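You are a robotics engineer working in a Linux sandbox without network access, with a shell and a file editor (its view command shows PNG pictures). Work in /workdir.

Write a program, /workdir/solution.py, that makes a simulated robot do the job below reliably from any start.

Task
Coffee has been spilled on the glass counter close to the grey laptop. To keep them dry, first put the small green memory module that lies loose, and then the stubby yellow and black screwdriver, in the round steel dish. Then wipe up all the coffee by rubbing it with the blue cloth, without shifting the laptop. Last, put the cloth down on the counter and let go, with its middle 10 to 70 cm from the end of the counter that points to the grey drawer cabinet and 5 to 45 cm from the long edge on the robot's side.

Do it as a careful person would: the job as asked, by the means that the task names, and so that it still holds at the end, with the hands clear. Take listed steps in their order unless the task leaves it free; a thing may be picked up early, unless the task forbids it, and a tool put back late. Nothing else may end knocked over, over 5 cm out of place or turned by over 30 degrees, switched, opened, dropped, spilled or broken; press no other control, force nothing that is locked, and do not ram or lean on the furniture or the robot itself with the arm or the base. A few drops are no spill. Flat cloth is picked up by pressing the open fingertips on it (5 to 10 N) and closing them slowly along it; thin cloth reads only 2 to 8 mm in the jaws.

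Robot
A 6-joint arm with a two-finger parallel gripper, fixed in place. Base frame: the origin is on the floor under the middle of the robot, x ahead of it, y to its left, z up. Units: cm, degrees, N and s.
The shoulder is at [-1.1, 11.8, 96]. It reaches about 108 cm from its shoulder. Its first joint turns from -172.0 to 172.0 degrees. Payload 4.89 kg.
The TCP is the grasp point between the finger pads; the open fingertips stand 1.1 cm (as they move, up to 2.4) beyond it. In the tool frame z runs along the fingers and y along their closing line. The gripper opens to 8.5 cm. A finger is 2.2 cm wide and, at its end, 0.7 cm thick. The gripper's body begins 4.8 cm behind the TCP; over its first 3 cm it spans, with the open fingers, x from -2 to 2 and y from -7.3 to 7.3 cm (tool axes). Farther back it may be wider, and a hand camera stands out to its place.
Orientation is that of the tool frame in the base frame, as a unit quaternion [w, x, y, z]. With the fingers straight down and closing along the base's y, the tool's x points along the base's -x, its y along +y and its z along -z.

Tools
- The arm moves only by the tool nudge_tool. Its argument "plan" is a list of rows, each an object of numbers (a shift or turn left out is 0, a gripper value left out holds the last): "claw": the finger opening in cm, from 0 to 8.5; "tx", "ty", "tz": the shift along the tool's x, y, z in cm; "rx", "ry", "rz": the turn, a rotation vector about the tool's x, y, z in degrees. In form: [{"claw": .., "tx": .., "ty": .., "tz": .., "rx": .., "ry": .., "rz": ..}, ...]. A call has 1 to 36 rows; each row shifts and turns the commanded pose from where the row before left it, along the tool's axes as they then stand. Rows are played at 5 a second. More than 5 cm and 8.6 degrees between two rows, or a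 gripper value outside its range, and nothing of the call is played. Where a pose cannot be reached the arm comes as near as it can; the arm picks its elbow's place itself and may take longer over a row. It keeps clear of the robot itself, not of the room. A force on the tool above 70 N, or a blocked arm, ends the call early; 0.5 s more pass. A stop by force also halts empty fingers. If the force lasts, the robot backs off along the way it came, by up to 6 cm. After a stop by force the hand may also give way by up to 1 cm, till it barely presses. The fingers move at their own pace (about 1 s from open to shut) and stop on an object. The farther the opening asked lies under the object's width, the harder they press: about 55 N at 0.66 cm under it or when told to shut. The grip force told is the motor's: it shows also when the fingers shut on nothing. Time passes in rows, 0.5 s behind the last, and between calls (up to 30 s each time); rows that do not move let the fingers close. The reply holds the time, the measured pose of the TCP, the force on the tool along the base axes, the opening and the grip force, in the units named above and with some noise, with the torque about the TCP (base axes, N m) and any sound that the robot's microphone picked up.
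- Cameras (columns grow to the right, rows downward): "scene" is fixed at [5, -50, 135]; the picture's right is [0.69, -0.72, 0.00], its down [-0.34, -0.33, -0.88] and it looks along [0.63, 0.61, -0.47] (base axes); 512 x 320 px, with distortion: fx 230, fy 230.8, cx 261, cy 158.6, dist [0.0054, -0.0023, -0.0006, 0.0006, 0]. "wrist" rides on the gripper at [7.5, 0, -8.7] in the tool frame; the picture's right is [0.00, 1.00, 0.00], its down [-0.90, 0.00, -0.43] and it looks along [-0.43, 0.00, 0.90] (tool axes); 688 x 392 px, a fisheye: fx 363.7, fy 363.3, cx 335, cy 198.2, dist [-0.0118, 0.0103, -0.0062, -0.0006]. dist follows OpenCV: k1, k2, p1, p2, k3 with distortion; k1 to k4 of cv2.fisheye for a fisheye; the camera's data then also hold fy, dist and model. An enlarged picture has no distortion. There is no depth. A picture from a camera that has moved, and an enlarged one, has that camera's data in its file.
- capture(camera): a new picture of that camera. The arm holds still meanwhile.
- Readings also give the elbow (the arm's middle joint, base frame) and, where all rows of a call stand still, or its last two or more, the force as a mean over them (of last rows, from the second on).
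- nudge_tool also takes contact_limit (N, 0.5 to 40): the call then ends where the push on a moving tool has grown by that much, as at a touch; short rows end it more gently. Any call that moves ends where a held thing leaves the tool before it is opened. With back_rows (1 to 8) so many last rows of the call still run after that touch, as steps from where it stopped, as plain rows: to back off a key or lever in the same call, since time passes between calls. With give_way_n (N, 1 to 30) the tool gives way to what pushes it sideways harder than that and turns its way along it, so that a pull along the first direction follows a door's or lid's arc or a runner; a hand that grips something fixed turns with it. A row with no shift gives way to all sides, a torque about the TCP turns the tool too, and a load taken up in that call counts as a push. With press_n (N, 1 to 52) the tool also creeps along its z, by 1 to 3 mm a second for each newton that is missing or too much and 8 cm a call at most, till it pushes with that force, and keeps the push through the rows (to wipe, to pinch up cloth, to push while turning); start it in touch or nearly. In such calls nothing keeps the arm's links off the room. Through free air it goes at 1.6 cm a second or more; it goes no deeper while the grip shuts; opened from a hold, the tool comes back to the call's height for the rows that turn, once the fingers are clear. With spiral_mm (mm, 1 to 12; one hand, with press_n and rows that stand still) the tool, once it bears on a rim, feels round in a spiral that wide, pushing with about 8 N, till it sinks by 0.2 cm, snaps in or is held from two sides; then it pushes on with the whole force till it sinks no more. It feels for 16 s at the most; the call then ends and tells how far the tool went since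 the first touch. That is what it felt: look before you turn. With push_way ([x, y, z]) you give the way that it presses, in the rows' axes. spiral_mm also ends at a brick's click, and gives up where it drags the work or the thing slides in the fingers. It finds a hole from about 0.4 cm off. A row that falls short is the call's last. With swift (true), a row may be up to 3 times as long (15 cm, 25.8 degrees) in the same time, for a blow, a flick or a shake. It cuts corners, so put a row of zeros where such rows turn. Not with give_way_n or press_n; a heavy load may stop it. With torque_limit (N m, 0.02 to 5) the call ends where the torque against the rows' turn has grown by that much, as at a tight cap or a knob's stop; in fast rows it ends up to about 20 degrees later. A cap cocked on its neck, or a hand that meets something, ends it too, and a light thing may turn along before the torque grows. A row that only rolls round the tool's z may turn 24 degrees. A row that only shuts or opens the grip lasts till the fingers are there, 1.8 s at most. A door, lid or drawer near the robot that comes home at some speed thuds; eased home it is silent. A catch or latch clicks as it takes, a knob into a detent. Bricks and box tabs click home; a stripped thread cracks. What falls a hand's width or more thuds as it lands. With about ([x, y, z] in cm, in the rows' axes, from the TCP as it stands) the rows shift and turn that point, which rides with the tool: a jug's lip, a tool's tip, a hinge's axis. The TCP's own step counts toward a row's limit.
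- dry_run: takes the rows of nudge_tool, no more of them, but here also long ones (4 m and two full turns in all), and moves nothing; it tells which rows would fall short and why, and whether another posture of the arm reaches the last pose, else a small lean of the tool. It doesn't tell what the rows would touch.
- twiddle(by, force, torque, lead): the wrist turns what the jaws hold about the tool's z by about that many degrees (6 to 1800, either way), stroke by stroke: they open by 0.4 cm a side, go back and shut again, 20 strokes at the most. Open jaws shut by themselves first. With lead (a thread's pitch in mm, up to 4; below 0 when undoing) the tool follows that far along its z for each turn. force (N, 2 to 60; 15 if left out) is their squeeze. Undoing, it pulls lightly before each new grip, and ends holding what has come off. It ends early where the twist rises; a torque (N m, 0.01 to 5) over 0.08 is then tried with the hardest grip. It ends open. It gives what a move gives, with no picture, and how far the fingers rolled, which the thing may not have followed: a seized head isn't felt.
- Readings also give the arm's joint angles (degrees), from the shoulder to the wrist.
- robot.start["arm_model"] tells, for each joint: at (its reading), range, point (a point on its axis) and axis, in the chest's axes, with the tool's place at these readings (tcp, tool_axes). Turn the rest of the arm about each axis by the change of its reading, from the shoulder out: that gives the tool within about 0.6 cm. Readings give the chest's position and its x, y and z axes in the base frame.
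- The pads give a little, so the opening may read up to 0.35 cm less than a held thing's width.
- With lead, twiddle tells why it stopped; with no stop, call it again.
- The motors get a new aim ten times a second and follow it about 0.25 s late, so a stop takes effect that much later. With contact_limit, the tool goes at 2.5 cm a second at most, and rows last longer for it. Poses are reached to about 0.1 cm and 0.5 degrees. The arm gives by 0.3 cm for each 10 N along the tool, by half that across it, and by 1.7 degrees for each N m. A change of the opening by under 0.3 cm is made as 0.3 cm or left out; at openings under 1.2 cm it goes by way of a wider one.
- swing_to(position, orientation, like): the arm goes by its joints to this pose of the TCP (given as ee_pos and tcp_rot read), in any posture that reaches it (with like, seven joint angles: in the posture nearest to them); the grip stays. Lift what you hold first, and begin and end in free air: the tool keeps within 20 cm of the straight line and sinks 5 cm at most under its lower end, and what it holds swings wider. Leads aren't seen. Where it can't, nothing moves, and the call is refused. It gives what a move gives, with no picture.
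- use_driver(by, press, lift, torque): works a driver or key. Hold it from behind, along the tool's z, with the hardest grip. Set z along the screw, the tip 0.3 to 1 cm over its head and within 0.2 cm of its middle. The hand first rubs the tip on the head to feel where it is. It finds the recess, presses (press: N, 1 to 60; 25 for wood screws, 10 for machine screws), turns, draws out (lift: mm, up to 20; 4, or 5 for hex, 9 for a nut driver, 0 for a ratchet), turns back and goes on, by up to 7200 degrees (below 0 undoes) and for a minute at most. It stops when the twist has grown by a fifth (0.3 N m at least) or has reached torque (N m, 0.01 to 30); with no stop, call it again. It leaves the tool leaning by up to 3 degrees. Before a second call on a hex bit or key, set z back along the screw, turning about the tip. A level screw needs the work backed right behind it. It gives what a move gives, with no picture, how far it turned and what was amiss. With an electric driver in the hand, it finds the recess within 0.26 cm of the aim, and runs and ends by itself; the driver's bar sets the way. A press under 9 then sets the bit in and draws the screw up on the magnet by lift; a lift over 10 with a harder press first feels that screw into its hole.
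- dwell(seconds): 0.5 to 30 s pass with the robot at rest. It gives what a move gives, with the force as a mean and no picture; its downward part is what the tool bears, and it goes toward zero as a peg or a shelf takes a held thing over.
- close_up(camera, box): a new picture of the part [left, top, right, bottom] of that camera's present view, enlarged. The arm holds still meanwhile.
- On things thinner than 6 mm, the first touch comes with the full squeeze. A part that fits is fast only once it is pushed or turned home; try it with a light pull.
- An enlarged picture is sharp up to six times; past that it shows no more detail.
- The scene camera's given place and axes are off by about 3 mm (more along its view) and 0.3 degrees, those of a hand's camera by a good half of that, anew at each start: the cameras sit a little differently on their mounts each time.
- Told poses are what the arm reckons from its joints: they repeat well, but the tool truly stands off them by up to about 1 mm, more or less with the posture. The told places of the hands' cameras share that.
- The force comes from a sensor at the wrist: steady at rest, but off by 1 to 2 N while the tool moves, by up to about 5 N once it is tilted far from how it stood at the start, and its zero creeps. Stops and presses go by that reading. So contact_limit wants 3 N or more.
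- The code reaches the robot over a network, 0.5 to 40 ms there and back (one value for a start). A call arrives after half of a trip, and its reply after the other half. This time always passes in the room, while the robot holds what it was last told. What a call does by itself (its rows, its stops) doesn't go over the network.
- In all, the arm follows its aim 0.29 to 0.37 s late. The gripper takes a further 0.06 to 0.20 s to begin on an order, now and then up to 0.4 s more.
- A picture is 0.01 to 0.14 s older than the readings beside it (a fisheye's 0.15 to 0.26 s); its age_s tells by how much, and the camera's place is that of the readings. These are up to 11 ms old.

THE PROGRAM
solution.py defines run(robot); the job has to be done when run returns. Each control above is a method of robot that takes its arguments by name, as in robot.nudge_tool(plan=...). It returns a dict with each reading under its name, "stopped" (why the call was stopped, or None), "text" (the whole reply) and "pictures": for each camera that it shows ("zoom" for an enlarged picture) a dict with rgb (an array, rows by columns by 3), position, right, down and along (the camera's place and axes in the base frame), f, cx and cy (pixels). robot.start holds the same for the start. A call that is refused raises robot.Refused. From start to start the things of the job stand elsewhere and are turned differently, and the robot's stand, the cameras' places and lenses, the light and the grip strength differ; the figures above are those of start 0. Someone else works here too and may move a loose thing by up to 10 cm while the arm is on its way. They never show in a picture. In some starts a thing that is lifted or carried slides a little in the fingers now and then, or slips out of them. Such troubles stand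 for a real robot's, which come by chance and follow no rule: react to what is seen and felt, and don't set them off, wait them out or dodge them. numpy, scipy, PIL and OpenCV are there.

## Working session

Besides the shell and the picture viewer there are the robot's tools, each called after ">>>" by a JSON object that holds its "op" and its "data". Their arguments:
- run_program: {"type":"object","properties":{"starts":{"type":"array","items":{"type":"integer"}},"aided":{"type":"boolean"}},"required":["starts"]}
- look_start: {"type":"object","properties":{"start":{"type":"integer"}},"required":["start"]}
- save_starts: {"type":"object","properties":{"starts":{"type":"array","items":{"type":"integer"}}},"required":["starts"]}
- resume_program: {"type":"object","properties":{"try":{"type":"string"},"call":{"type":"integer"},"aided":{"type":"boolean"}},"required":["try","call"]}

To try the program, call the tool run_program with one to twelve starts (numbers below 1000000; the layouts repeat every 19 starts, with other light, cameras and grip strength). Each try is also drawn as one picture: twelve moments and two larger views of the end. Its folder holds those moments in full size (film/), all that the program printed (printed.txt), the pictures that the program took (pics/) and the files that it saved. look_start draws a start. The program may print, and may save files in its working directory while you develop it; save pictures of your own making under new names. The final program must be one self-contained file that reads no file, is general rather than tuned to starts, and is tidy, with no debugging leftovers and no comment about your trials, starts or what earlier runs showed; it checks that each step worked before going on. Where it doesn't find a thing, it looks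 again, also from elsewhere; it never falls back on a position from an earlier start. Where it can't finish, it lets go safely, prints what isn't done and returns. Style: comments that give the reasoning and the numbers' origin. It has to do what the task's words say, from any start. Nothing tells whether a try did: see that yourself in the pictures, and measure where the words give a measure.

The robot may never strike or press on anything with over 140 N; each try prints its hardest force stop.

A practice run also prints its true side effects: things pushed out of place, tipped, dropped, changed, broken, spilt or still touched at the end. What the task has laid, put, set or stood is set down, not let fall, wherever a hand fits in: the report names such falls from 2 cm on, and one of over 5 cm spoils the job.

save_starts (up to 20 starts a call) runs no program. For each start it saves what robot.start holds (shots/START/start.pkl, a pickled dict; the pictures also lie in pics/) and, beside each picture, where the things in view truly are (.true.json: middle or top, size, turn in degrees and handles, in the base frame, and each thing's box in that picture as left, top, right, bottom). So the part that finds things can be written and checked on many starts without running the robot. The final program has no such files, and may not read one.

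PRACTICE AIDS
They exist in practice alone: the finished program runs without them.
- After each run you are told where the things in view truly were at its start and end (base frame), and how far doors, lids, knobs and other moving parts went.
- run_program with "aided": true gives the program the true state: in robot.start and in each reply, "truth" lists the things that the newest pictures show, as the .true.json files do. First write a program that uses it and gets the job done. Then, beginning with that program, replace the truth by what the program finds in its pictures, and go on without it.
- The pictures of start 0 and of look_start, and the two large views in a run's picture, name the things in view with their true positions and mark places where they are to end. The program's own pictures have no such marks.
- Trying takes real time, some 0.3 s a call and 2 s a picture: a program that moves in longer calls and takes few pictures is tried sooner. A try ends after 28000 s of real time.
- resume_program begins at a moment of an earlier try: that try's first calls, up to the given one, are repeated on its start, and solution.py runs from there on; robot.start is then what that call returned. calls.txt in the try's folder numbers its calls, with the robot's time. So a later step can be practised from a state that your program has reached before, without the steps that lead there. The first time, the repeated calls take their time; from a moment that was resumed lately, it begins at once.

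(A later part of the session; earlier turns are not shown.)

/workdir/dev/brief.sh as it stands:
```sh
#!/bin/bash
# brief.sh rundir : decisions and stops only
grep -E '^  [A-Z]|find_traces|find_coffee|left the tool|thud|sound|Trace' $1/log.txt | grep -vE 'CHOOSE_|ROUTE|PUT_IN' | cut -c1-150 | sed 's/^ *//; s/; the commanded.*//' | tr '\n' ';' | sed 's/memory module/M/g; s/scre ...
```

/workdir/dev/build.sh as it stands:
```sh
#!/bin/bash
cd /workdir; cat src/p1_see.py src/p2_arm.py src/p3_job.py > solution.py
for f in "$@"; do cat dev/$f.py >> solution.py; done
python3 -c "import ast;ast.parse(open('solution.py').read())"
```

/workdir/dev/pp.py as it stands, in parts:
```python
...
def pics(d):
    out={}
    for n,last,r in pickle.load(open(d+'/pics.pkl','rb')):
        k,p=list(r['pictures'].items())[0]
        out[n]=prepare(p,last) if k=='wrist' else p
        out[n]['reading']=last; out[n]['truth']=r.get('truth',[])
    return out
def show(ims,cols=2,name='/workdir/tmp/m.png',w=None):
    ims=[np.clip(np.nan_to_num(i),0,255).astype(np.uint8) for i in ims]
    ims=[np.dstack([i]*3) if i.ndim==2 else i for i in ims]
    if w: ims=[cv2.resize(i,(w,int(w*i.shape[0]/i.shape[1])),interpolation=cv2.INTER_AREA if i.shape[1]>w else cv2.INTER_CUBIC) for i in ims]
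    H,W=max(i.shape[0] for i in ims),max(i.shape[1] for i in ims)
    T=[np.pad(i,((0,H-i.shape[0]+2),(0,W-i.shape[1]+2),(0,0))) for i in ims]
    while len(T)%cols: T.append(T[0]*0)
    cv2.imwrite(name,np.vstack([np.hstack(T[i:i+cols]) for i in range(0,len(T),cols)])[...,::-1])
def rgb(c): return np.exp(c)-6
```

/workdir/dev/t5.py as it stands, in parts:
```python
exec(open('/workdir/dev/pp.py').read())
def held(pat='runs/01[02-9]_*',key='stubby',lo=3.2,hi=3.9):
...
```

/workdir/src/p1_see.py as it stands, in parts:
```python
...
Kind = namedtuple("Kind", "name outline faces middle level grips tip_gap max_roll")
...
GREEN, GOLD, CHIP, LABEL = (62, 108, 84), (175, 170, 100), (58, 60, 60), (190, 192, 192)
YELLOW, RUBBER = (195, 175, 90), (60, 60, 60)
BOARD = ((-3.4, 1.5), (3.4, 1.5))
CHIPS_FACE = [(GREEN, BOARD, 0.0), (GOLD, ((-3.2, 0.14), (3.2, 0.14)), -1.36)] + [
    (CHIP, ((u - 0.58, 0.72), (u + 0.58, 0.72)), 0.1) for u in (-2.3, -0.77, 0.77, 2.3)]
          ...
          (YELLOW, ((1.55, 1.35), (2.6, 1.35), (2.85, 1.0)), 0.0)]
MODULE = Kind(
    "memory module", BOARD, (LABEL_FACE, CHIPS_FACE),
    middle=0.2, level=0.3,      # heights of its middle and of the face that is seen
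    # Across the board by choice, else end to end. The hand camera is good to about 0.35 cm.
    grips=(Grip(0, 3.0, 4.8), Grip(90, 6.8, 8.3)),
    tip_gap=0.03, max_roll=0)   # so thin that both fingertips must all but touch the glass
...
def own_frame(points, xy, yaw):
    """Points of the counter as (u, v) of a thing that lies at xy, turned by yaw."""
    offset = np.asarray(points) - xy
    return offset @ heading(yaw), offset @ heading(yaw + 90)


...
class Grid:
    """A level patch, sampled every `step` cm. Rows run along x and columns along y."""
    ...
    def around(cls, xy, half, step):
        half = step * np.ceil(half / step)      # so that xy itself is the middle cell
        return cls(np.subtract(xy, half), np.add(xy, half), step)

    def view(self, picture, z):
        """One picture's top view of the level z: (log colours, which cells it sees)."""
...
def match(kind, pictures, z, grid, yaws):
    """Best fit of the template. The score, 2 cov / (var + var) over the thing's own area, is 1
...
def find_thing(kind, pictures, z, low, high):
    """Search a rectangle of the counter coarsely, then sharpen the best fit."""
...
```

```bash
cd /workdir && cat src/p3_job.py
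```

```text
# ------------------------------------------------------------------------------------- the job
AREA = ((30.0, -65.0), (110.0, 100.0))      # all that the hand camera sees ahead of the robot
GOOD_MATCH = 0.68       # the thing itself scores 0.8 to 0.9, look-alikes under 0.6
GOOD_DISH = 0.48        # the dish scores 0.6 to 0.8, chance edges under 0.4
LOOK_HEIGHT = 17.0      # of the TCP over the glass: the camera then sees 13 cm to all sides
CARRY_GAP = DISH_HEIGHT + 0.7      # things travel low, so that a slip does them no harm
CLOTH_LIFT = 18.5       # half the cloth's diagonal (15.6 cm) and the fingertips
CLOTH_GOAL = ((10.0, 5.0), (70.0, 45.0))      # the task's limits from the end and from the edge
PRESS = 7.0             # N, in the middle of what is advised for pinching up cloth
TRIES = 6

Hold = namedtuple("Hold", "kind grip points")      # points: the held thing's underside, tool frame


def underside(kind, found, z):
    """Points round a lying thing's outline, at the height of its underside; first its grip point."""
    points = [(0.0, 0.0, 0.0)]
    for u, half in kind.outline:
        points += [(u, side * half, max(kind.middle - half, 0.0)) for side in (-1, 1)]
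    return Rotation.from_euler("z", found.yaw, degrees=True).apply(points) + [*found.xy, z]


def distance_from(kind, found, points):
    """Distance of points from the rectangle round a lying thing."""
    along, halves = zip(*kind.outline)
    middle = found.xy + (along[0] + along[-1]) / 2 * heading(found.yaw)
    return box_distance(points, middle, found.yaw, (along[-1] - along[0], 2 * max(halves)))


class Job:
    def __init__(self, robot):
        self.arm = Arm(robot)
        self.z = None            # height of the glass
        self.surveys = 0
        self.things = {}         # where the module and the screwdriver were last seen
        self.hold = None         # one of those two, while it is in the fingers
        self.dish = self.laptop = self.corner = None
        self.cloth = self.coffee = None      # the cells that they cover
        self.cloth_place = None

    # ----------------------------------------------------------------------------- looking
    def picture(self):
        """A hand camera picture in which a held thing, from underside to top, is masked."""
        if self.hold is None:
            return self.arm.picture()
        points = self.hold.points
        return self.arm.picture(np.vstack([points, points - [0, 0, 2 * self.hold.kind.middle]]))

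    def survey(self):
        """Five overlapping pictures of the counter; every other survey takes them from
        different places. The TCP stays 27 cm over the shoulder and within 68 cm of the axis."""
        arm = self.arm
        shift = self.surveys % 2
        self.surveys += 1
        ys = np.array([48, 29, 10, -9, -28]) - 10 * shift
        height = arm.axis[2] + 27 - 5 * shift
        self.rise(LOOK_HEIGHT)
        pictures = []
        for y in ys if arm.pose.position[1] > ys.mean() else ys[::-1]:
            x = arm.axis[0] + min(54 + 6 * shift, np.sqrt(68.0 ** 2 - y ** 2))
            arm.move(pose_at((x, y), height, (0, -10, 0)))
            pictures.append(self.picture())
        return pictures

    def get_bearings(self):
        """Find the counter and all that the job needs on it."""
        self.arm.set_claw(8.5)
        pictures = []
        for _ in range(2):
            pictures += self.survey()
            z = self.z = find_level(pictures, *AREA)
            self.corner = find_corner(pictures, z, *AREA)
            self.cloth = find_cloth(pictures, z, *AREA)
            self.dish = find_dish(pictures, z, *AREA)
            self.laptop = find_laptop(pictures, z, *AREA)
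            if self.corner is None or self.cloth is None or self.laptop.score < 0.3:
                continue
            grid = Grid(*AREA, 0.3)
            self.coffee = find_coffee(pictures, z, grid, self.on_counter(grid.xy) > 1)
            if self.coffee is not None:
                break
        else:
            raise Trouble("the counter with the laptop, the cloth and the coffee was not found")
        self.things = {kind: find_thing(kind, pictures, z, *AREA) for kind in (MODULE, SCREWDRIVER)}
        # Where the cloth lay is known to be free; it goes back there, well inside the limits.
        u, v = np.clip(own_frame(self.cloth.mean(0), self.corner.xy, self.corner.yaw),
                       np.add(CLOTH_GOAL[0], 12), np.subtract(CLOTH_GOAL[1], 12))
        self.cloth_place = self.corner.xy + u * heading(self.corner.yaw) + v * heading(self.corner.yaw + 90)

    def on_counter(self, points):
        """How far points lie inside the counter's end and its long edge on the robot's side."""
        return np.minimum(*own_frame(points, self.corner.xy, self.corner.yaw))

    def clearance(self, points):
        """Distance of points from the dish and the laptop."""
        return np.minimum(np.linalg.norm(points - self.dish.xy, axis=-1) - DISH_RIM,
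                          box_distance(points, self.laptop.xy, self.laptop.yaw, LAPTOP_SIZE))

    def rise(self, height):
        """Go up until the TCP is this high over the glass, drawing in where reach runs out."""
        pose = self.arm.pose
        if self.z is not None and pose.position[2] < self.z + height - 1:
            self.arm.move(self.within_reach(pose.position[:2], height, pose.angles))

    def within_reach(self, xy, height, angles):
        """The pose, drawn in as far as need be. With the fingers down the arm reaches 86 cm from
        its axis at looking height, 0.3 cm less per cm higher and 0.4 less per degree leant in."""
        direction, distance = self.arm.outward(xy)
        reach = 85 - 0.3 * (height - LOOK_HEIGHT) + 0.4 * min(angles[1], 0)
        return pose_at(xy - max(distance - reach, 0) * heading(direction), self.z + height, angles)

    def views(self, xy, height, lean, offsets):
        """Pictures of a place from above, with the TCP shifted by each (outward, sideways)."""
        direction, _ = self.arm.outward(xy)
        self.rise(LOOK_HEIGHT)
        pictures = []
        for outward, sideways in offsets:
            spot = xy + outward * heading(direction) + sideways * heading(direction + 90)
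            self.arm.move(self.within_reach(spot, height, (direction, lean, 0)))
            pictures.append(self.picture())
        return pictures

    def locate(self, finder, last, good, name):
        """Look where a thing was last, allowing for its having been moved by 10 cm. Failing
        that, search the whole counter. Returns the find and the pictures that show it."""
        look_at = partial(self.views, height=LOOK_HEIGHT, lean=0, offsets=[(-2, 0)])
        self.arm.set_claw(8.5)
        for attempt in range(3):
            if attempt:
                last = finder(self.survey(), self.z, *AREA)
            pictures = look_at(last.xy)
            found = finder(pictures, self.z, last.xy - 15, last.xy + 15)
            if found.score > 0.7 * good and np.linalg.norm(found.xy - last.xy) > 4:
                pictures = look_at(found.xy)
                found = finder(pictures, self.z, found.xy - 8, found.xy + 8)
            if found.score > good:
                return found, pictures
        raise Trouble(f"the {name} was not found")

    def locate_dish(self):
        self.dish, _ = self.locate(find_dish, self.dish, GOOD_DISH, "dish")

    def is_in_dish(self, kind):
        """Find the thing anew, and tell whether it lies on the floor of the dish."""
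        found, pictures = self.locate(partial(find_thing, kind), self.things[kind], GOOD_MATCH, kind.name)
        self.things[kind] = found
        dish = find_dish(pictures, self.z, found.xy - 8, found.xy + 8)
        if dish.score < GOOD_DISH:
            return False
        self.dish = dish
        if np.linalg.norm(found.xy - dish.xy) > DISH_FLOOR:
            return False
        self.things[kind] = find_thing(kind, pictures, self.z + DISH_FLOOR_HEIGHT, found.xy - 6, found.xy + 6)
        return True

    # ------------------------------------------------------------ module and screwdriver
    def grasp_pose(self, kind, grip, angles):
        """The open fingers astride the thing, their lowest corner on the glass."""
        turn = rotation(angles)
        height = -turn.apply(fingertips(grip.opening))[:, 2].min()
        fingers = turn.apply([0, 0, 1])
        xy = self.things[kind].xy + fingers[:2] * (height - kind.middle) / fingers[2]
        return pose_at(xy, self.z + height, angles)

    def choose_grasp(self, kind):
        """The most upright grasp that is in reach and has room for the fingers. Tipping the
        fingers outward adds about 0.4 cm of reach for each degree."""
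        found = self.things[kind]
        other = SCREWDRIVER if kind is MODULE else MODULE
        outward, _ = self.arm.outward(found.xy)
        options = []
        for grip in kind.grips:
            off = wrap(2 * (found.yaw + grip.turn - outward)) / 2      # the camera stays inboard
            for tilt in range(0, 33, 4):
                lean, roll = tilt * heading(-off)
                pose = self.grasp_pose(kind, grip, (outward + off, lean, np.clip(roll, -kind.max_roll, kind.max_roll)))
                tips = (rotation(pose.angles).apply(fingertips(grip.opening)) + pose.position)[:, :2]
                room = min(self.clearance(tips).min(), distance_from(other, self.things[other], tips).min())
                options.append((tilt + grip.turn / 5 + 50 * max(0.8 - room, 0), grip, pose))
        for _, grip, pose in sorted(options, key=lambda option: option[0]):
            if self.arm.reaches(backed(pose, 6), pose):
                return grip, pose
        raise Trouble(f"the {kind.name} is out of reach")

    def pick(self, kind):
        """Grip the thing where it was just seen. Returns the hold, or None if that failed."""
        arm = self.arm
        grip, pose = self.choose_grasp(kind)
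        arm.move(backed(pose, 10), backed(pose, 6), claw=grip.opening)
        # A last look, lined up as for the grip, in case the thing has been moved meanwhile.
        before = self.things[kind]
        found = find_thing(kind, [self.picture()], self.z, before.xy - 12, before.xy + 12)
        if found.score < GOOD_MATCH:
            return None
        # From this low the screwdriver's tip may be out of sight: its direction is kept.
        twist = wrap(2 * (found.yaw - before.yaw)) / 2
        self.things[kind] = found = found._replace(yaw=before.yaw + twist)
        if np.linalg.norm(found.xy - before.xy) > 1.5 or abs(twist) > 12:
            return None
        pose = self.grasp_pose(kind, grip, pose.angles + [twist, 0, 0])
        arm.move(backed(pose, 5))

        # The fingertips come forward as they close, so the hand stands back by that much.
        stand_back = tip_length(grip.width) - tip_length(grip.opening) + kind.tip_gap
        z = self.z
        if kind is MODULE:      # only a touch gives the glass's height finely enough
            touched = arm.feel(backed(pose, -1.0))
            z += arm.pose.position[2] - pose.position[2]
            ready = touched and abs(z - self.z) < 0.9 and arm.move(backed(arm.pose, stand_back))
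        else:
            ready = not arm.feel(backed(pose, stand_back))
        if ready:
            arm.set_claw(grip.width - 0.5)      # 30 to 40 N
            if arm.grips(grip.width, 0.45):
                self.z = z
                return Hold(kind, grip, orientation(arm.now).inv().apply(underside(kind, found, z) - arm.pose.position))
            arm.set_claw(grip.opening)
        arm.move(backed(arm.pose, 6), step=1.5)
        return None

    def held_points(self):
        return orientation(self.arm.now).apply(self.hold.points) + self.arm.pose.position

    def still_held(self):
        return self.arm.grips(self.hold.grip.width, 0.6)

    def carrying_pose(self, xy, angles):
        """The pose that has the held thing over xy, just above the height of the rim."""
        points = rotation(angles).apply(self.hold.points)
        return pose_at(xy - points[0, :2], self.z + CARRY_GAP - points[:, 2].min(), angles)

    def choose_place(self):
        """Where in the dish the thing and the opening fingers keep clear of the wall. The module
        goes to one side, so that the screwdriver can lie next to it instead of on it."""
        hold = self.hold
        outward, _ = self.arm.outward(self.dish.xy)
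        _, lean, roll = self.arm.pose.angles
        spots = Grid.around(self.dish.xy, 4.0, 0.25).xy.reshape(-1, 2)
        options = []
        for off in range(-75, 76, 15):
            turn = rotation((outward + off, lean, roll))
            origin = turn.apply(hold.points[0])[:2]
            body = spots[:, None] + turn.apply(hold.points)[:, :2] - origin
            tips = spots[:, None] + turn.apply(fingertips(hold.grip.width + 1.0))[:, :2] - origin
            room = DISH_FLOOR - np.linalg.norm(np.hstack([body, tips]) - self.dish.xy, axis=-1).max(1)
            if hold.kind is MODULE:
                aside = np.abs((spots - self.dish.xy) @ heading(outward + off + 90 + hold.grip.turn))
                merit = 4 * np.minimum(room, 0.7) + aside
            else:
                apart = distance_from(MODULE, self.things[MODULE], body).min(1)
                merit = 4 * np.minimum(room, 0.7) + 2 * np.minimum(apart, 0.8) + 0.3 * room
            options.append((merit.max() - abs(off) / 60, spots[np.argmax(merit)], off))
        _, xy, off = max(options, key=lambda option: option[0])
        for tilt in range(0, 28, 3):
            angles = np.array([outward + off, lean, roll]) + [0, *tilt * heading(-off)]
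            if self.arm.reaches(self.carrying_pose(xy, angles)):
                return xy, angles
        raise Trouble("the dish is out of reach")

    def route(self, start, end):
        """A turning point on the way, chosen so that a thing which slipped out would land
        neither in the coffee, nor on the laptop, nor near the counter's edge."""
        corners = Grid(np.minimum(start, end) - 18, np.maximum(start, end) + 18, 2.0).xy.reshape(-1, 2)
        farthest = max(self.arm.outward(start)[1], self.arm.outward(end)[1], 87.0)
        corners = corners[np.linalg.norm(corners - self.arm.axis[:2], axis=1) < farthest]
        shares = np.linspace(0, 1, 25)[:, None, None]
        cost = 0.0
        for anchor in (start, end):
            points = anchor + shares * (corners - anchor)
            wet, _ = cKDTree(self.coffee).query(points)
            laptop = box_distance(points, self.laptop.xy, self.laptop.yaw, LAPTOP_SIZE)
            risk = (3 * np.maximum(8 - wet, 0) ** 2 + np.maximum(5 - laptop, 0) ** 2
                    + np.maximum(10 - self.on_counter(points), 0) ** 2)
            cost = cost + np.linalg.norm(corners - anchor, axis=1) * (1 + 0.1 * risk.mean(0))
        return corners[np.argmin(cost)]

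    def carry(self, xy, angles):
        """Lift the held thing over the height of the rim and take it to xy. True if still held."""
        arm = self.arm
        missing = self.z + CARRY_GAP - self.held_points()[:, 2].min()
        if missing > 0.3:
            arm.move(backed(arm.pose, missing), step=1.0)
        if self.still_held():
            here, start = self.held_points()[0, :2], arm.pose.angles
            corner = self.route(here, xy) if np.linalg.norm(xy - here) > 12 else (here + xy) / 2
            legs = np.linalg.norm([corner - here, xy - corner], axis=1) + 1e-6
            arm.move(self.carrying_pose(corner, start + legs[0] / legs.sum() * (angles - start)),
                     self.carrying_pose(xy, angles), step=2.0)
        return self.still_held()

    def lower(self):
        """Feel the held thing down. Returns how high over the glass it met something."""
        self.arm.feel(shifted(self.arm.pose, [0, 0, self.z - 0.7 - self.held_points()[:, 2].min()]))
        return self.held_points()[:, 2].min() - self.z

    def release(self):
        """Open the fingers a little, as the dish is narrow, and draw them back."""
        arm, kind = self.arm, self.hold.kind
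        self.things[kind] = self.things[kind]._replace(xy=self.held_points()[0, :2])
        arm.set_claw(self.hold.grip.width + 1.0)
        self.hold = None
        arm.move(backed(arm.pose, 7), step=1.5)

    def put_back(self, angles):
        """Set the held thing down where it was picked up."""
        if self.carry(self.things[self.hold.kind].xy, angles):
            self.lower()
        self.release()

    def place(self):
        """Take the held thing to the dish and set it down on the floor of it."""
        arm = self.arm
        picked_with = arm.pose.angles
        for _ in range(4):
            if not self.carry(*self.choose_place()):
                return self.release()
            # The dish may have been moved since it was seen, and the module with it.
            found = find_dish([self.picture()], self.z, self.dish.xy - 12, self.dish.xy + 12)
            if found.score < GOOD_DISH:
                break
            moved, self.dish = found.xy - self.dish.xy, found
            if self.hold.kind is SCREWDRIVER:
                self.things[MODULE] = self.things[MODULE]._replace(xy=self.things[MODULE].xy + moved)
            if np.linalg.norm(moved) > 1.2:
                continue
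            arm.move(shifted(arm.pose, [*moved, 0]))
            if not self.still_held():
                return self.release()
            over_floor = self.lower() - DISH_FLOOR_HEIGHT      # 0.4 cm where it rests on the module
            if abs(over_floor) < 0.7 or not self.still_held():
                return self.release()
            if over_floor > 0:      # it met the wall: its long end may point the other way
                points = self.hold.points
                self.hold = self.hold._replace(points=points[0] + (points - points[0]) * [-1, -1, 1])
        self.put_back(picked_with)      # a wider search is made with empty hands
        self.locate_dish()

    def put_in_dish(self, kind):
        for _ in range(2 * TRIES):
            if self.is_in_dish(kind):
                return
            self.hold = self.pick(kind)
            if self.hold:
                self.place()
            self.rise(LOOK_HEIGHT)
        if not self.is_in_dish(kind):
            raise Trouble(f"the {kind.name} did not stay in the fingers or in the dish")

    # ------------------------------------------------------------------------- the cloth
    def locate_cloth(self):
        """The cloth's middle. From 28 cm up it is in view even if it was moved by 10 cm."""
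        last = self.cloth.mean(0)
        self.arm.set_claw(8.5)
        cells = find_cloth(self.views(last, 28, -10, ((0, -7), (0, 7))), self.z, last - 30, last + 30)
        if cells is None:
            cells = find_cloth(self.survey(), self.z, *AREA)
        if cells is None:
            raise Trouble("the cloth was not found")
        self.cloth = cells
        return cells.mean(0)

    def holds_cloth(self):
        """A fold of cloth reads 0.2 to 0.8 cm, several folds more; empty jaws read 0."""
        return self.arm.grips(1.1, 1.0)

    def pinch_pose(self):
        """Open fingertips on the cloth, as near to its middle as the dish and laptop allow."""
        middle = self.locate_cloth()
        cost = np.linalg.norm(self.cloth - middle, axis=1) + 5 * np.maximum(7 - self.clearance(self.cloth), 0)
        xy = self.cloth[np.argmin(cost)]
        # The jaws close across a long heap; on a square cloth any way will do.
        variances, axes = np.linalg.eigh(np.cov(self.cloth.T))
        outward, _ = self.arm.outward(xy)
        off = wrap(2 * (bearing(axes[:, 1]) - outward)) / 2 if variances[1] > 2 * variances[0] else 0.0
        return pose_at(xy, self.z + tip_length(8.5), (outward + off, 0, 0))

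    def gather(self):
        """Close the fingers slowly along the glass, pressing on it. True if they hold cloth."""
        arm = self.arm
        for _ in range(TRIES):      # a fold that gives way in the jaws ends a call early
            # Below 1.2 cm the jaws cannot take small steps, so the last one goes all the way.
            openings = [*np.arange(arm.now["gripper_width"], 1.3, -0.35), 0.0, 0.0]
            # The hand rises as the fingertips come forward.
            rows = [{"claw": float(new), "tz": tip_length(old) - tip_length(new)}
                    for old, new in zip(openings, openings[1:])]
            if arm.play([STILL] * 5 + rows + [STILL] * 5, press_n=PRESS):
                break
        if arm.now["grasp_force"] < 25:      # the jaws stopped on a fold that has since flattened
            arm.set_claw(arm.now["gripper_width"] + 0.3)
            arm.set_claw(0.0)
        return self.holds_cloth()

    def pinch(self):
        """Pinch the cloth up. True if it then hangs from the fingers."""
        arm = self.arm
        pose = self.pinch_pose()
        arm.move(backed(pose, 15), backed(pose, 5), step=3.0)
        if not arm.feel(backed(pose, -0.8)) or arm.pose.position[2] > pose.position[2] + 1.5:
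            return False
        # With the fingertips on the counter nobody moves the cloth: is it still under them?
        grid = Grid.around(pose.position[:2], 20, 0.4)
        colours, seen = grid.view(self.picture(), self.z + 0.3)
        expected = seen & (cKDTree(self.cloth).query(grid.xy)[0] < grid.step)
        if (is_blue(colours) & expected).sum() < 0.6 * expected.sum() or not self.gather():
            return False
        arm.move(pose_at(pose.position, self.z + CLOTH_LIFT, pose.angles), step=1.5)
        return self.holds_cloth()

    def take_cloth(self):
        for _ in range(TRIES):
            if self.pinch():
                return
            self.release_cloth()
        raise Trouble("the cloth could not be pinched up")

    def bring_down(self, xy, yaw):
        """Carry the hanging cloth to xy and lower it until the fingertips bear on the glass.
        True if it is still held."""
        arm = self.arm
        pose = pose_at(xy, self.z + tip_length(0.0), (yaw, 0, 0))
        self.rise(CLOTH_LIFT)
        if self.holds_cloth() and arm.move(pose_at(xy, self.z + CLOTH_LIFT, pose.angles), step=2.5):
            arm.play([STILL] * 4)      # it stops swinging
            if arm.move(backed(pose, 2.2), step=1.2):
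                arm.feel(backed(pose, -0.8))
        return self.holds_cloth()

    def release_cloth(self):
        arm = self.arm
        self.cloth = arm.pose.position[None, :2]
        arm.move(backed(arm.pose, 0.6))
        arm.set_claw(max(arm.now["gripper_width"], 5.0))
        self.rise(LOOK_HEIGHT)

    def lay_down(self):
        """Set the held cloth down at its place, let go, and see that it lies within the limits."""
        for _ in range(TRIES):
            set_down = self.bring_down(self.cloth_place, self.arm.outward(self.cloth_place)[0])
            self.release_cloth()
            middle = own_frame(self.locate_cloth(), self.corner.xy, self.corner.yaw)
            # 4 cm to spare, for the doubt in the corner's place and in the middle of a heap.
            if set_down and np.min([np.subtract(middle, CLOTH_GOAL[0]), np.subtract(CLOTH_GOAL[1], middle)]) > 4:
                return
            self.take_cloth()
        raise Trouble("the cloth did not come to lie at its place")

    # ------------------------------------------------------------------------ the coffee
    def inspect(self):
        """All cells round the spill that show coffee, or None. The four views lie 8 to 10 cm
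        apart, so that what is under the glass shifts by 3 cm or more between them."""
        middle = self.coffee.mean(0)
        pictures = self.views(middle, 20, -10, ((-5, -5), (-5, 5), (3, 5), (3, -5)))
        dish = find_dish(pictures, self.z, self.dish.xy - 12, self.dish.xy + 12)
        if dish.score > GOOD_DISH:
            self.dish = dish
        # The cloth smears coffee no farther than 8 cm; the filters need a border beyond that.
        grid = Grid.around(middle, np.abs(self.coffee - middle).max() + 12, 0.1)
        allowed = (self.clearance(grid.xy) > 1) & (cKDTree(self.coffee).query(grid.xy)[0] < 8)
        parts = [finder(pictures, self.z, grid, allowed) for finder in (find_coffee, find_traces)]
        parts = [cells for cells in parts if cells is not None]
        return np.vstack(parts) if parts else None

    def strokes(self, cells, yaw):
        """A zigzag over the wet cells and 2 cm round them, in lines 1.8 cm apart, which is
        less than a fingertip is wide. It stays 3 cm off the dish and the laptop."""
        hull = cv2.convexHull(cells.astype(np.float32))
        middle = cells.mean(0)
        span = np.linalg.norm(cells - middle, axis=1).max() + 2
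        points = []
        for line, v in enumerate(np.arange(-span, span, 1.8)):
            row = middle + v * heading(yaw + 90) + np.arange(-span, span, 0.5)[:, None] * heading(yaw)
            depth = np.array([cv2.pointPolygonTest(hull, tuple(map(float, point)), True) for point in row])
            row = row[(depth > -2) & (self.clearance(row) > 3)]
            points += list(row[::-1] if line % 2 else row)
        if not points:
            raise Trouble("there is no room for the fingers where the coffee is")
        return np.array(points)

    def rub(self, points):
        """Press the cloth on the glass and draw it through the points from their nearer end,
        1 cm a row. True if that went to its end with the cloth in the fingers."""
        arm = self.arm
        first, last = np.linalg.norm(points[[0, -1]] - arm.pose.position[:2], axis=1)
        path = np.vstack([arm.pose.position[:2], points if first < last else points[::-1]])
        travelled = np.concatenate([[0], np.cumsum(np.linalg.norm(np.diff(path, axis=0), axis=1))])
        marks = np.linspace(0, travelled[-1], int(travelled[-1]) + 2)
        path = np.stack([np.interp(marks, travelled, coordinate) for coordinate in path.T], -1)
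        steps = orientation(arm.now).inv().apply(np.pad(np.diff(path, axis=0), ((0, 0), (0, 1))))
        rows = [{"tx": float(x), "ty": float(y)} for x, y, _ in steps]
        return arm.play([STILL] * 3 + rows, press_n=PRESS) and self.holds_cloth()

    def wipe(self, cells):
        """Take the cloth and rub the wet cells three times over, each time another way: the
        first pass takes up the puddle, the others the film that it leaves."""
        # The cloth spreads up to 10 cm as it lands, and must not come down in the dish.
        middle = cells.mean(0)
        spots = Grid.around(middle, 12, 0.5).xy.reshape(-1, 2)
        landing = spots[np.argmin(np.linalg.norm(spots - middle, axis=1)
                                  + 3 * np.maximum(10 - self.clearance(spots), 0))]
        # The hand is slimmest across its closing line: that side faces the dish.
        outward, _ = self.arm.outward(middle)
        yaw = outward + wrap(2 * (bearing(self.dish.xy - middle) - outward)) / 2
        paths = [self.strokes(cells, yaw + turn) for turn in (0, 90, 45)] + [landing[None]]
        for _ in range(TRIES):      # after a slip it goes on with the pass that was cut short
            self.take_cloth()
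            if self.bring_down(landing, yaw):
                while paths and self.rub(paths[0]):
                    paths.pop(0)
                if not paths:
                    return
            self.release_cloth()
        raise Trouble("the cloth did not stay in the fingers")

    def wipe_up(self):
        """Wipe, lay the cloth down, which frees the camera, and look; again while coffee shows."""
        wet = self.inspect()
        for _ in range(3):
            self.wipe(self.coffee if wet is None else np.vstack([self.coffee, wet]))
            self.lay_down()
            wet = self.inspect()
            if wet is None:
                return
        raise Trouble("some coffee still shows after three wipes")

    # --------------------------------------------------------------------------- the end
    def check_dish(self):
        for kind in (MODULE, SCREWDRIVER):
            self.put_in_dish(kind)

    def let_go(self):
        """Set down whatever is in the fingers, and draw the hand clear."""
        if self.hold:
            self.put_back(self.arm.pose.angles)
        elif self.holds_cloth():
            self.bring_down(self.cloth_place, self.arm.outward(self.cloth_place)[0])
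            self.release_cloth()
        self.rise(LOOK_HEIGHT)


def run(robot):
    job = Job(robot)
    steps = [("find the things", job.get_bearings),
             ("put the memory module in the dish", partial(job.put_in_dish, MODULE)),
             ("put the screwdriver in the dish", partial(job.put_in_dish, SCREWDRIVER)),
             ("wipe up the coffee and put the cloth down", job.wipe_up),
             ("see that both things are still in the dish", job.check_dish)]
    for index, (_, step) in enumerate(steps):
        try:
            step()
        except (Trouble, robot.Refused) as trouble:
            print(f"Stopped: {trouble}. Not done: {'; '.join(name for name, _ in steps[index:])}.")
            job.let_go()
            return
    print("Done: both things are in the dish, no coffee shows, and the cloth lies at its place.")
```

>>> {"op": "resume_program", "data": {"try": "016_start7", "call": 29}}

```text
start 7: the program ran to its end; ended at 73 s after 11 calls; force stops 0; side effects: memorygb was dropped, not set down; eight gigabyte memory module was let fall 17 cm into its place; picture: runs/017_start7/film.png
truly, at the start (base frame, cm): eight gigabyte memory module middle [82.1, 14.0, 80.2], turned -97.0 degrees; steel parts dish middle [88.6, -38.5, 82.1], turned -43.0 degrees; stubby screwdriver middle [64.4, -0.2, 81.6], turned -51.0 degrees; cleaning cloth middle [69.2, 43.8, 80.1], its own corners [[57.4, 54.4, 80.1], [58.4, 32.7, 80.2], [80.4, 33.6, 80.1], [79.4, 55.3, 80.2]], 100% lying open; left counter top top [70.0, 46.0, 80.0], turned -90.0 degrees; service cover middle [47.7, -31.3, 82.7], turned -85.0 degrees; laptop middle [55.4, -32.3, 81.6], turned -85.0 degrees; base cover middle [55.3, -32.3, 82.7], turned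 -85.0 degrees; laptop lid middle [55.3, -32.3, 80.5], turned to -0.0 degrees (shut 0.0, open 135.0)
truly, at the end (base frame, cm): 
truly, parts that move: laptop lid turns from 0 (shut) to 135 (open) degrees: -0 at the start, -0 to -0 on the way, -0 at the end
Traceback (most recent call last):
  File "solution.py", line 1094, in run
    _run(r)
    ~~~~^^^
  File "solution.py", line 1044, in run
    step()
    ~~~~^^
  File "solution.py", line 579, in get_bearings
    self.things = {kind: find_thing(kind, pictures, z, *AREA) for kind in (MODULE, SCREWDRIVER)}
                   ^^^^^^^^^^^^^^^^^^^^^^^^^^^^^^^^^^^^^^^^^^
TypeError: unhashable type: 'list'
```

```bash
cd /workdir && python3 - <<'E'
s=open('src/p1_see.py').read()
old=s[s.index('CHIPS_FACE = ['):s.index('MODULE = Kind(')]
new='''CHIPS_FACE = ((GREEN, BOARD, 0.0), (GOLD, ((-3.2, 0.14), (3.2, 0.14)), -1.36),
              *((CHIP, ((u - 0.58, 0.72), (u + 0.58, 0.72)), 0.1) for u in (-2.3, -0.77, 0.77, 2.3)))
LABEL_FACE = (*CHIPS_FACE, (LABEL, ((-2.3, 0.78), (2.3, 0.78)), 0.15))
HANDLE = ((YELLOW, ((-2.6, 0.6), (-2.2, 1.35), (-1.55, 1.75)), 0.0),
          (RUBBER, ((-1.55, 1.75), (0.3, 1.65), (1.55, 1.25)), 0.0),
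          (YELLOW, ((1.55, 1.35), (2.6, 1.35), (2.85, 1.0)), 0.0))
'''
s=s.replace(old,new)
open('src/p1_see.py','w').write(s)
E
dev/build.sh && python3 -c "
import solution as S
print({S.MODULE:1,S.SCREWDRIVER:2}.values())" && dev/build.sh hooks
```

```text
dict_values([1, 2])
```

>>> {"op": "resume_program", "data": {"try": "016_start7", "call": 29}}

```text
start 7: the program ran to its end; ended at 341 s after 116 calls; force stops 0; side effects: none; picture: runs/018_start7/film.png
truly, at the start (base frame, cm): eight gigabyte memory module middle [82.1, 14.0, 80.2], turned -97.0 degrees; steel parts dish middle [88.6, -38.5, 82.1], turned -43.0 degrees; stubby screwdriver middle [64.4, -0.2, 81.6], turned -51.0 degrees; cleaning cloth middle [69.2, 43.8, 80.1], its own corners [[57.4, 54.4, 80.1], [58.4, 32.7, 80.2], [80.4, 33.6, 80.1], [79.4, 55.3, 80.2]], 100% lying open; left counter top top [70.0, 46.0, 80.0], turned -90.0 degrees; service cover middle [47.7, -31.3, 82.7], turned -85.0 degrees; laptop middle [55.4, -32.3, 81.6], turned -85.0 degrees; base cover middle [55.3, -32.3, 82.7], turned -85.0 degrees; laptop lid middle [55.3, -32.3, 80.5], turned to -0.0 degrees (shut 0.0, open 135.0)
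truly, at the end (base frame, cm): eight gigabyte memory module middle [89.6, -36.3, 81.6], turned -26.0 degrees; steel parts dish middle [88.6, -38.5, 82.1], turned -43.0 degrees; stubby screwdriver middle [87.7, -39.8, 83.0], turned -24.0 degrees; cleaning cloth middle [67.6, 43.6, 81.5], its own corners [[65.1, 43.3, 80.2], [64.1, 42.3, 80.1], [71.1, 42.9, 80.1], [67.1, 48.7, 80.1]], 21% lying open; left counter top top [70.0, 46.0, 80.0], turned -90.0 degrees; rear middle screw middle [63.5, -26.7, 82.2], turned -69.0 degrees; base cover middle [55.3, -32.3, 82.7], turned -85.0 degrees; laptop middle [55.4, -32.3, 81.6], turned -85.0 degrees; rear left corner screw middle [65.0, -15.0, 82.2], turned -82.0 degrees; laptop lid middle [55.3, -32.3, 80.5], turned to -0.0 degrees (shut 0.0, open 135.0); adapter box middle [79.8, -29.5, 65.5], turned -92.0 degrees; disc tray middle [108.0, -50.7, 80.5], slid to 0.0 (shut 0.0, open 11.5); adapter box middle [75.0, -43.0, 64.0], turned -87.0 degrees; optical drive middle [110.5, -50.0, 80.5], turned -90.0 degrees; tester screwdriver middle [58.7, -56.9, 80.9], turned -177.0 degrees; adapter box middle [78.3, -17.6, 65.5], turned -89.0 degrees
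truly, parts that move: laptop lid turns from 0 (shut) to 135 (open) degrees: -0 at the start, -0 to -0 on the way, -0 at the end; disc tray slides from 0 (shut) to 115 (open) mm: 0 at the start, 0 to 0 on the way, 0 at the end; eject key slides from 0 (shut) to 1 (open) mm: -0 at the start, -0 to -0 on the way, -0 at the end; spray bottle trigger turns from 0 (shut) to 20 (open) degrees: -0 at the start, -0 to -0 on the way, -0 at the end; kitchen scale tare button slides from 0 (shut) to 2 (open) mm: -0 at the start, -0 to -0 on the way, -0 at the end; far left sliding door slides from 0 (shut) to 500 (open) mm: 0 at the start, 0 to 0 on the way, 0 at the end
Done: both things are in the dish, no coffee shows, and the cloth lies at its place.
```

```bash
cd /workdir; dev/brief.sh runs/018_start7; grep -E "find_thing|find_dish" runs/018_start7/log.txt
```

```text
find_coffee=arr(714, 2)~[75.2  1.7];IS_IN_DISH M=False;PICK M=Hold(M,0);LOWER=1.33;PLACE=None;IS_IN_DISH M=True;IS_IN_DISH S=False;PICK S=Hold(S,0);LOWER=1.39;PLACE=None;IS_IN_DISH S=True;find_coffee=arr(6574, 2)~[75.5  1.8];find_traces=arr(27, 2)~[74.   0.8];INSPECT=arr(6601, 2)~[75.5  1.8];LOCATE_CLOTH=[68.91 43.29];PINCH=True;WIPE=None;LOCATE_CLOTH=[67.26 43.18];LAY_DOWN=None;find_coffee=None;find_traces=None;INSPECT=None;IS_IN_DISH M=True;IS_IN_DISH S=True;
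  find_dish -> Found(88.25,-38.95,0,s0.68)
  find_thing memory module -> Found(67.60,6.60,-112,s0.63)
  find_thing screwdriver -> Found(62.70,1.10,-52,s0.86)
  find_thing memory module -> Found(67.60,6.60,-112,s0.82)
  find_dish -> Found(72.25,16.65,0,s0.36)
  find_thing memory module -> Found(67.85,6.60,-112,s0.81)
  find_dish -> Found(88.10,-38.70,0,s0.74)
  find_thing memory module -> Found(90.05,-36.85,154,s0.71)
  find_dish -> Found(88.30,-38.80,0,s0.74)
  find_thing memory module -> Found(89.30,-36.50,154,s0.74)
  find_thing screwdriver -> Found(62.80,1.10,-54,s0.88)
  find_dish -> Found(70.05,14.55,0,s0.34)
  find_thing screwdriver -> Found(62.95,1.25,-50,s0.80)
  find_dish -> Found(88.15,-38.55,0,s0.59)
  find_thing screwdriver -> Found(86.34,-39.46,-24,s0.85)
  find_dish -> Found(87.99,-38.61,0,s0.75)
  find_thing screwdriver -> Found(85.69,-39.11,-24,s0.75)
  find_dish -> Found(88.64,-39.16,0,s0.53)
  find_dish -> Found(88.69,-39.31,0,s0.53)
  find_thing memory module -> Found(90.10,-36.85,154,s0.69)
  find_dish -> Found(88.15,-38.60,0,s0.71)
  find_thing memory module -> Found(89.35,-36.50,154,s0.72)
  find_thing screwdriver -> Found(86.34,-39.46,-24,s0.85)
  find_dish -> Found(87.99,-38.61,0,s0.74)
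  find_thing screwdriver -> Found(85.69,-39.11,-24,s0.75)
```

View /workdir/runs/018_start7/film.png

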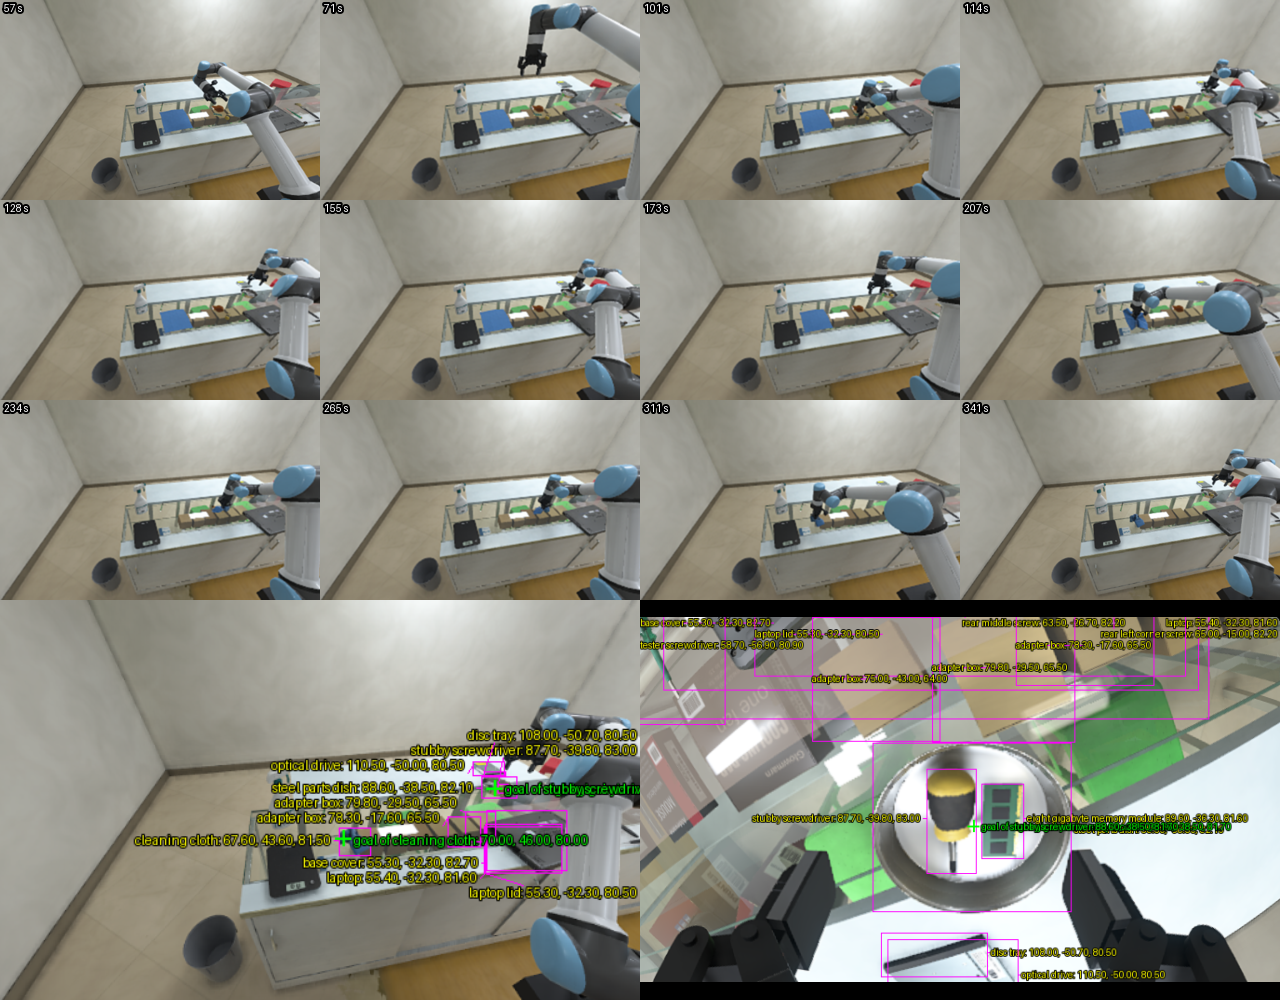

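```bash
cd /workdir && cat dev/pp.py; grep -nE "picture|find_thing mem" runs/018_start7/log.txt | head -40
```

```text
import sys,pickle,glob,time
exec(open('/workdir/src/p1_see.py').read())
def pics(d):
    out={}
    for n,last,r in pickle.load(open(d+'/pics.pkl','rb')):
        k,p=list(r['pictures'].items())[0]
        out[n]=prepare(p,last) if k=='wrist' else p
        out[n]['reading']=last; out[n]['truth']=r.get('truth',[])
    return out
def show(ims,cols=2,name='/workdir/tmp/m.png',w=None):
    ims=[np.clip(np.nan_to_num(i),0,255).astype(np.uint8) for i in ims]
    ims=[np.dstack([i]*3) if i.ndim==2 else i for i in ims]
    if w: ims=[cv2.resize(i,(w,int(w*i.shape[0]/i.shape[1])),interpolation=cv2.INTER_AREA if i.shape[1]>w else cv2.INTER_CUBIC) for i in ims]
    H,W=max(i.shape[0] for i in ims),max(i.shape[1] for i in ims)
    T=[np.pad(i,((0,H-i.shape[0]+2),(0,W-i.shape[1]+2),(0,0))) for i in ims]
    while len(T)%cols: T.append(T[0]*0)
    cv2.imwrite(name,np.vstack([np.hstack(T[i:i+cols]) for i in range(0,len(T),cols)])[...,::-1])
def rgb(c): return np.exp(c)-6
3:    #3 picture
5:    #5 picture
7:    #7 picture
9:    #9 picture
11:    #11 picture
18:  find_thing memory module -> Found(67.60,6.60,-112,s0.63)
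22:    #14 picture
23:  find_thing memory module -> Found(67.60,6.60,-112,s0.82)
29:    #17 picture
30:  find_thing memory module -> Found(67.85,6.60,-112,s0.81)
42:    #26 picture
53:    #34 picture
54:  find_thing memory module -> Found(90.05,-36.85,154,s0.71)
56:  find_thing memory module -> Found(89.30,-36.50,154,s0.74)
61:    #37 picture
68:    #40 picture
79:    #47 picture
90:    #55 picture
97:    #57 picture
99:    #59 picture
101:    #61 picture
103:    #63 picture
110:    #66 picture
112:    #68 picture
117:    #71 picture
148:    #100 picture
150:    #102 picture
155:    #104 picture
157:    #106 picture
159:    #108 picture
161:    #110 picture
168:    #113 picture
169:  find_thing memory module -> Found(90.10,-36.85,154,s0.69)
171:  find_thing memory module -> Found(89.35,-36.50,154,s0.72)
176:    #116 picture
```

```bash
cd /workdir && cat > tmp/a.py <<'E'
exec(open('/workdir/dev/pp.py').read())
P=pics('runs/018_start7')
ims=[]
for n,xy,z in ((14,(67.6,6.6),80.3),(17,(67.85,6.6),80.3),(34,(89.3,-36.5),81.7),(113,(89.3,-36.5),81.7)):
    g=Grid.around(xy,5,0.025)
    c,s=g.view(P[n],z); ims.append(rgb(c))
    g=Grid.around(xy,5,0.1); c,s=g.view(P[n],z)
    f=find_thing(MODULE,[P[n]],z-0.3,np.subtract(xy,6),np.add(xy,6))
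    u,v=own_frame(g.xy,f.xy,f.yaw)
    chips=np.any([(abs(u-a)<0.4)&(abs(v-0.1)<0.5) for a in (-2.3,-.77,.77,2.3)],0)
    print(n,f,'chips',rgb(c[chips]).mean(0).round(),'board',rgb(c[(abs(u)<3)&(abs(v-1.15)<0.15)]).mean(0).round(),'gold',rgb(c[(abs(u)<3)&(abs(v+1.36)<0.1)]).mean(0).round())
show(ims,2)
E
python3 tmp/a.py
```

```text
14 Found(xy=array([67.7,  6.6]), yaw=-112.0, score=0.8181712031364441) chips [54. 60. 61.] board [ 72. 121.  96.] gold [190. 192. 120.]
17 Found(xy=array([67.95,  6.7 ]), yaw=-114.0, score=0.8077067136764526) chips [38. 43. 44.] board [42. 98. 71.] gold [ 95. 102.  58.]
34 Found(xy=array([ 89.3, -36.5]), yaw=154.0, score=0.7429358959197998) chips [68. 77. 82.] board [ 83. 134. 118.] gold [202. 209. 168.]
113 Found(xy=array([ 89.3, -36.5]), yaw=154.0, score=0.7198724150657654) chips [62. 70. 75.] board [ 75. 116. 104.] gold [189. 195. 158.]
```

View /workdir/tmp/m.png

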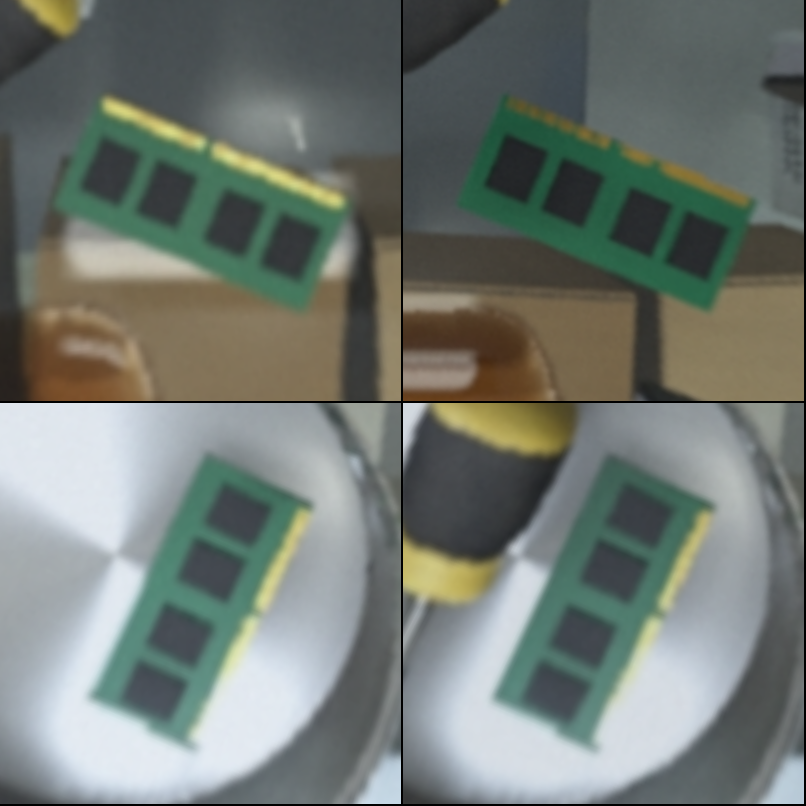

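```bash
cd /workdir && cat > tmp/a.py <<'E'
exec(open('/workdir/dev/pp.py').read())
P=pics('runs/018_start7')
cases=((14,(67.6,6.6),80.0,-112),(17,(67.85,6.6),80.0,-112),(34,(90,-36.8),80.0,154),(113,(90,-36.8),80.0,154))
import itertools
res=[]
for a,b,h,w,v,gw in itertools.product((2.3,2.4),(0.77,0.9),(0.52,0.58),(0.66,0.72),(0.1,0.0),(0.14,0.18)):
    face=((GREEN, BOARD, 0.0), (GOLD, ((-3.2, gw), (3.2, gw)), -1.5+gw),*((CHIP, ((u - h, w), (u + h, w)), v) for u in (-a,-b,b,a)))
    K=MODULE._replace(faces=(face,))
    sc=[match(K,[P[n]],z,Grid.around(xy,5,0.1),yaw+np.arange(-4,5,2)).score for n,xy,z,yaw in cases]
    res.append((np.mean(sc),a,b,h,w,v,gw,np.round(sc,2)))
res.sort(key=lambda r:-r[0])
for r in res[:8]: print(r)
E
python3 tmp/a.py; cat dev/t6.py
```

```text
(np.float64(0.8349714428186417), 2.4, 0.9, 0.52, 0.66, 0.1, 0.14, array([0.89, 0.88, 0.8 , 0.77]))
(np.float64(0.8329175561666489), 2.4, 0.9, 0.52, 0.66, 0.1, 0.18, array([0.9 , 0.86, 0.79, 0.78]))
(np.float64(0.831405982375145), 2.4, 0.9, 0.58, 0.66, 0.1, 0.14, array([0.87, 0.88, 0.8 , 0.77]))
(np.float64(0.831398993730545), 2.4, 0.9, 0.52, 0.72, 0.1, 0.14, array([0.88, 0.88, 0.79, 0.77]))
(np.float64(0.8302254378795624), 2.4, 0.9, 0.52, 0.72, 0.1, 0.18, array([0.89, 0.86, 0.79, 0.77]))
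(np.float64(0.8301766365766525), 2.4, 0.9, 0.58, 0.66, 0.1, 0.18, array([0.89, 0.86, 0.79, 0.77]))
(np.float64(0.8282491713762283), 2.4, 0.9, 0.58, 0.72, 0.1, 0.14, array([0.87, 0.89, 0.79, 0.77]))
(np.float64(0.8279491811990738), 2.4, 0.9, 0.58, 0.72, 0.1, 0.18, array([0.88, 0.87, 0.79, 0.77]))
exec(open('dev/t1.py').read().split("if __name__")[0])
exec(open('dev/pp.py').read())
U=MODULE._replace(faces=(CHIPS_FACE,)); L=MODULE._replace(faces=(LABEL_FACE,))
p=list(pics('runs/016_start7').values())[0]
print('flipped',find_thing(U,[p],80,LO,HI),find_thing(L,[p],80,LO,HI).score)
for d in load():
    o=[]
    f=find_thing(U,d['survey'],80,LO,HI); o.append('survey U %.2f %s L %.2f'%(f.score,np.round(f.xy-d['off']),find_thing(L,d['survey'],80,LO,HI).score))
    for k in ('memory','stubby','dish'):
        p=d['pics'][k]; c=p['position'][:2]+[9,0]; f=find_thing(U,[p],80,c-15,c+15); o.append('%.2f'%f.score+('*' if np.linalg.norm(f.xy-d['module']['centre'][:2])<3 else ''))
    print(d['n'],*o)
```

```bash
cd /workdir && sed -i 's/\*((CHIP, ((u - 0.58, 0.72), (u + 0.58, 0.72)), 0.1) for u in (-2.3, -0.77, 0.77, 2.3)))/*((CHIP, ((u - 0.54, 0.68), (u + 0.54, 0.68)), 0.1) for u in (-2.4, -0.9, 0.9, 2.4)))/' src/p1_see.py && grep -n "CHIP," src/p1_see.py && time python3 dev/t6.py
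```

```text
26:GREEN, GOLD, CHIP, LABEL = (62, 108, 84), (175, 170, 100), (58, 60, 60), (190, 192, 192)
30:              *((CHIP, ((u - 0.54, 0.68), (u + 0.54, 0.68)), 0.1) for u in (-2.4, -0.9, 0.9, 2.4)))
flipped Found(xy=array([67.65,  6.6 ]), yaw=-112.0, score=0.7061987519264221) 0.5126160383224487
0 survey U 0.49 [61. 27.] L 0.85 0.60* 0.32 0.38
1 survey U 0.46 [88. 20.] L 0.80 0.60* 0.29 0.37
2 survey U 0.49 [65. 25.] L 0.89 0.57* 0.54* 0.38
3 survey U 0.46 [87. 13.] L 0.77 0.59* 0.31 0.39
4 survey U 0.50 [70. 28.] L 0.88 0.58* 0.33 0.38
5 survey U 0.54 [70. 20.] L 0.87 0.61* 0.58* 0.35
6 survey U 0.37 [74. 70.] L 0.71 0.59* 0.34 0.33
7 survey U 0.41 [87. 14.] L 0.75 0.59* 0.35 0.38
8 survey U 0.36 [75. 69.] L 0.75 0.55* 0.29 0.38
9 survey U 0.53 [76. 11.] L 0.85 0.63* 0.57* 0.37
10 survey U 0.49 [86. 14.] L 0.81 0.59* 0.27 0.31
11 survey U 0.42 [94. 27.] L 0.81 0.55* 0.35 0.37
12 survey U 0.48 [81. 12.] L 0.80 0.61* 0.27 0.39
13 survey U 0.50 [64. 25.] L 0.87 0.59* 0.33 0.38
14 survey U 0.49 [57. 18.] L 0.83 0.59* 0.38* 0.32
15 survey U 0.47 [92. 14.] L 0.80 0.61* 0.28 0.38
16 survey U 0.42 [91. 35.] L 0.80 0.56* 0.31 0.35
17 survey U 0.47 [62. 16.] L 0.83 0.59* 0.36 0.39
18 survey U 0.47 [72. 12.] L 0.85 0.59* 0.50* 0.37
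real	2m17.034s
user	2m8.951s
sys	0m2.404s
```

```bash
cd /workdir && dev/build.sh hooks
```

```text
(no output)
```

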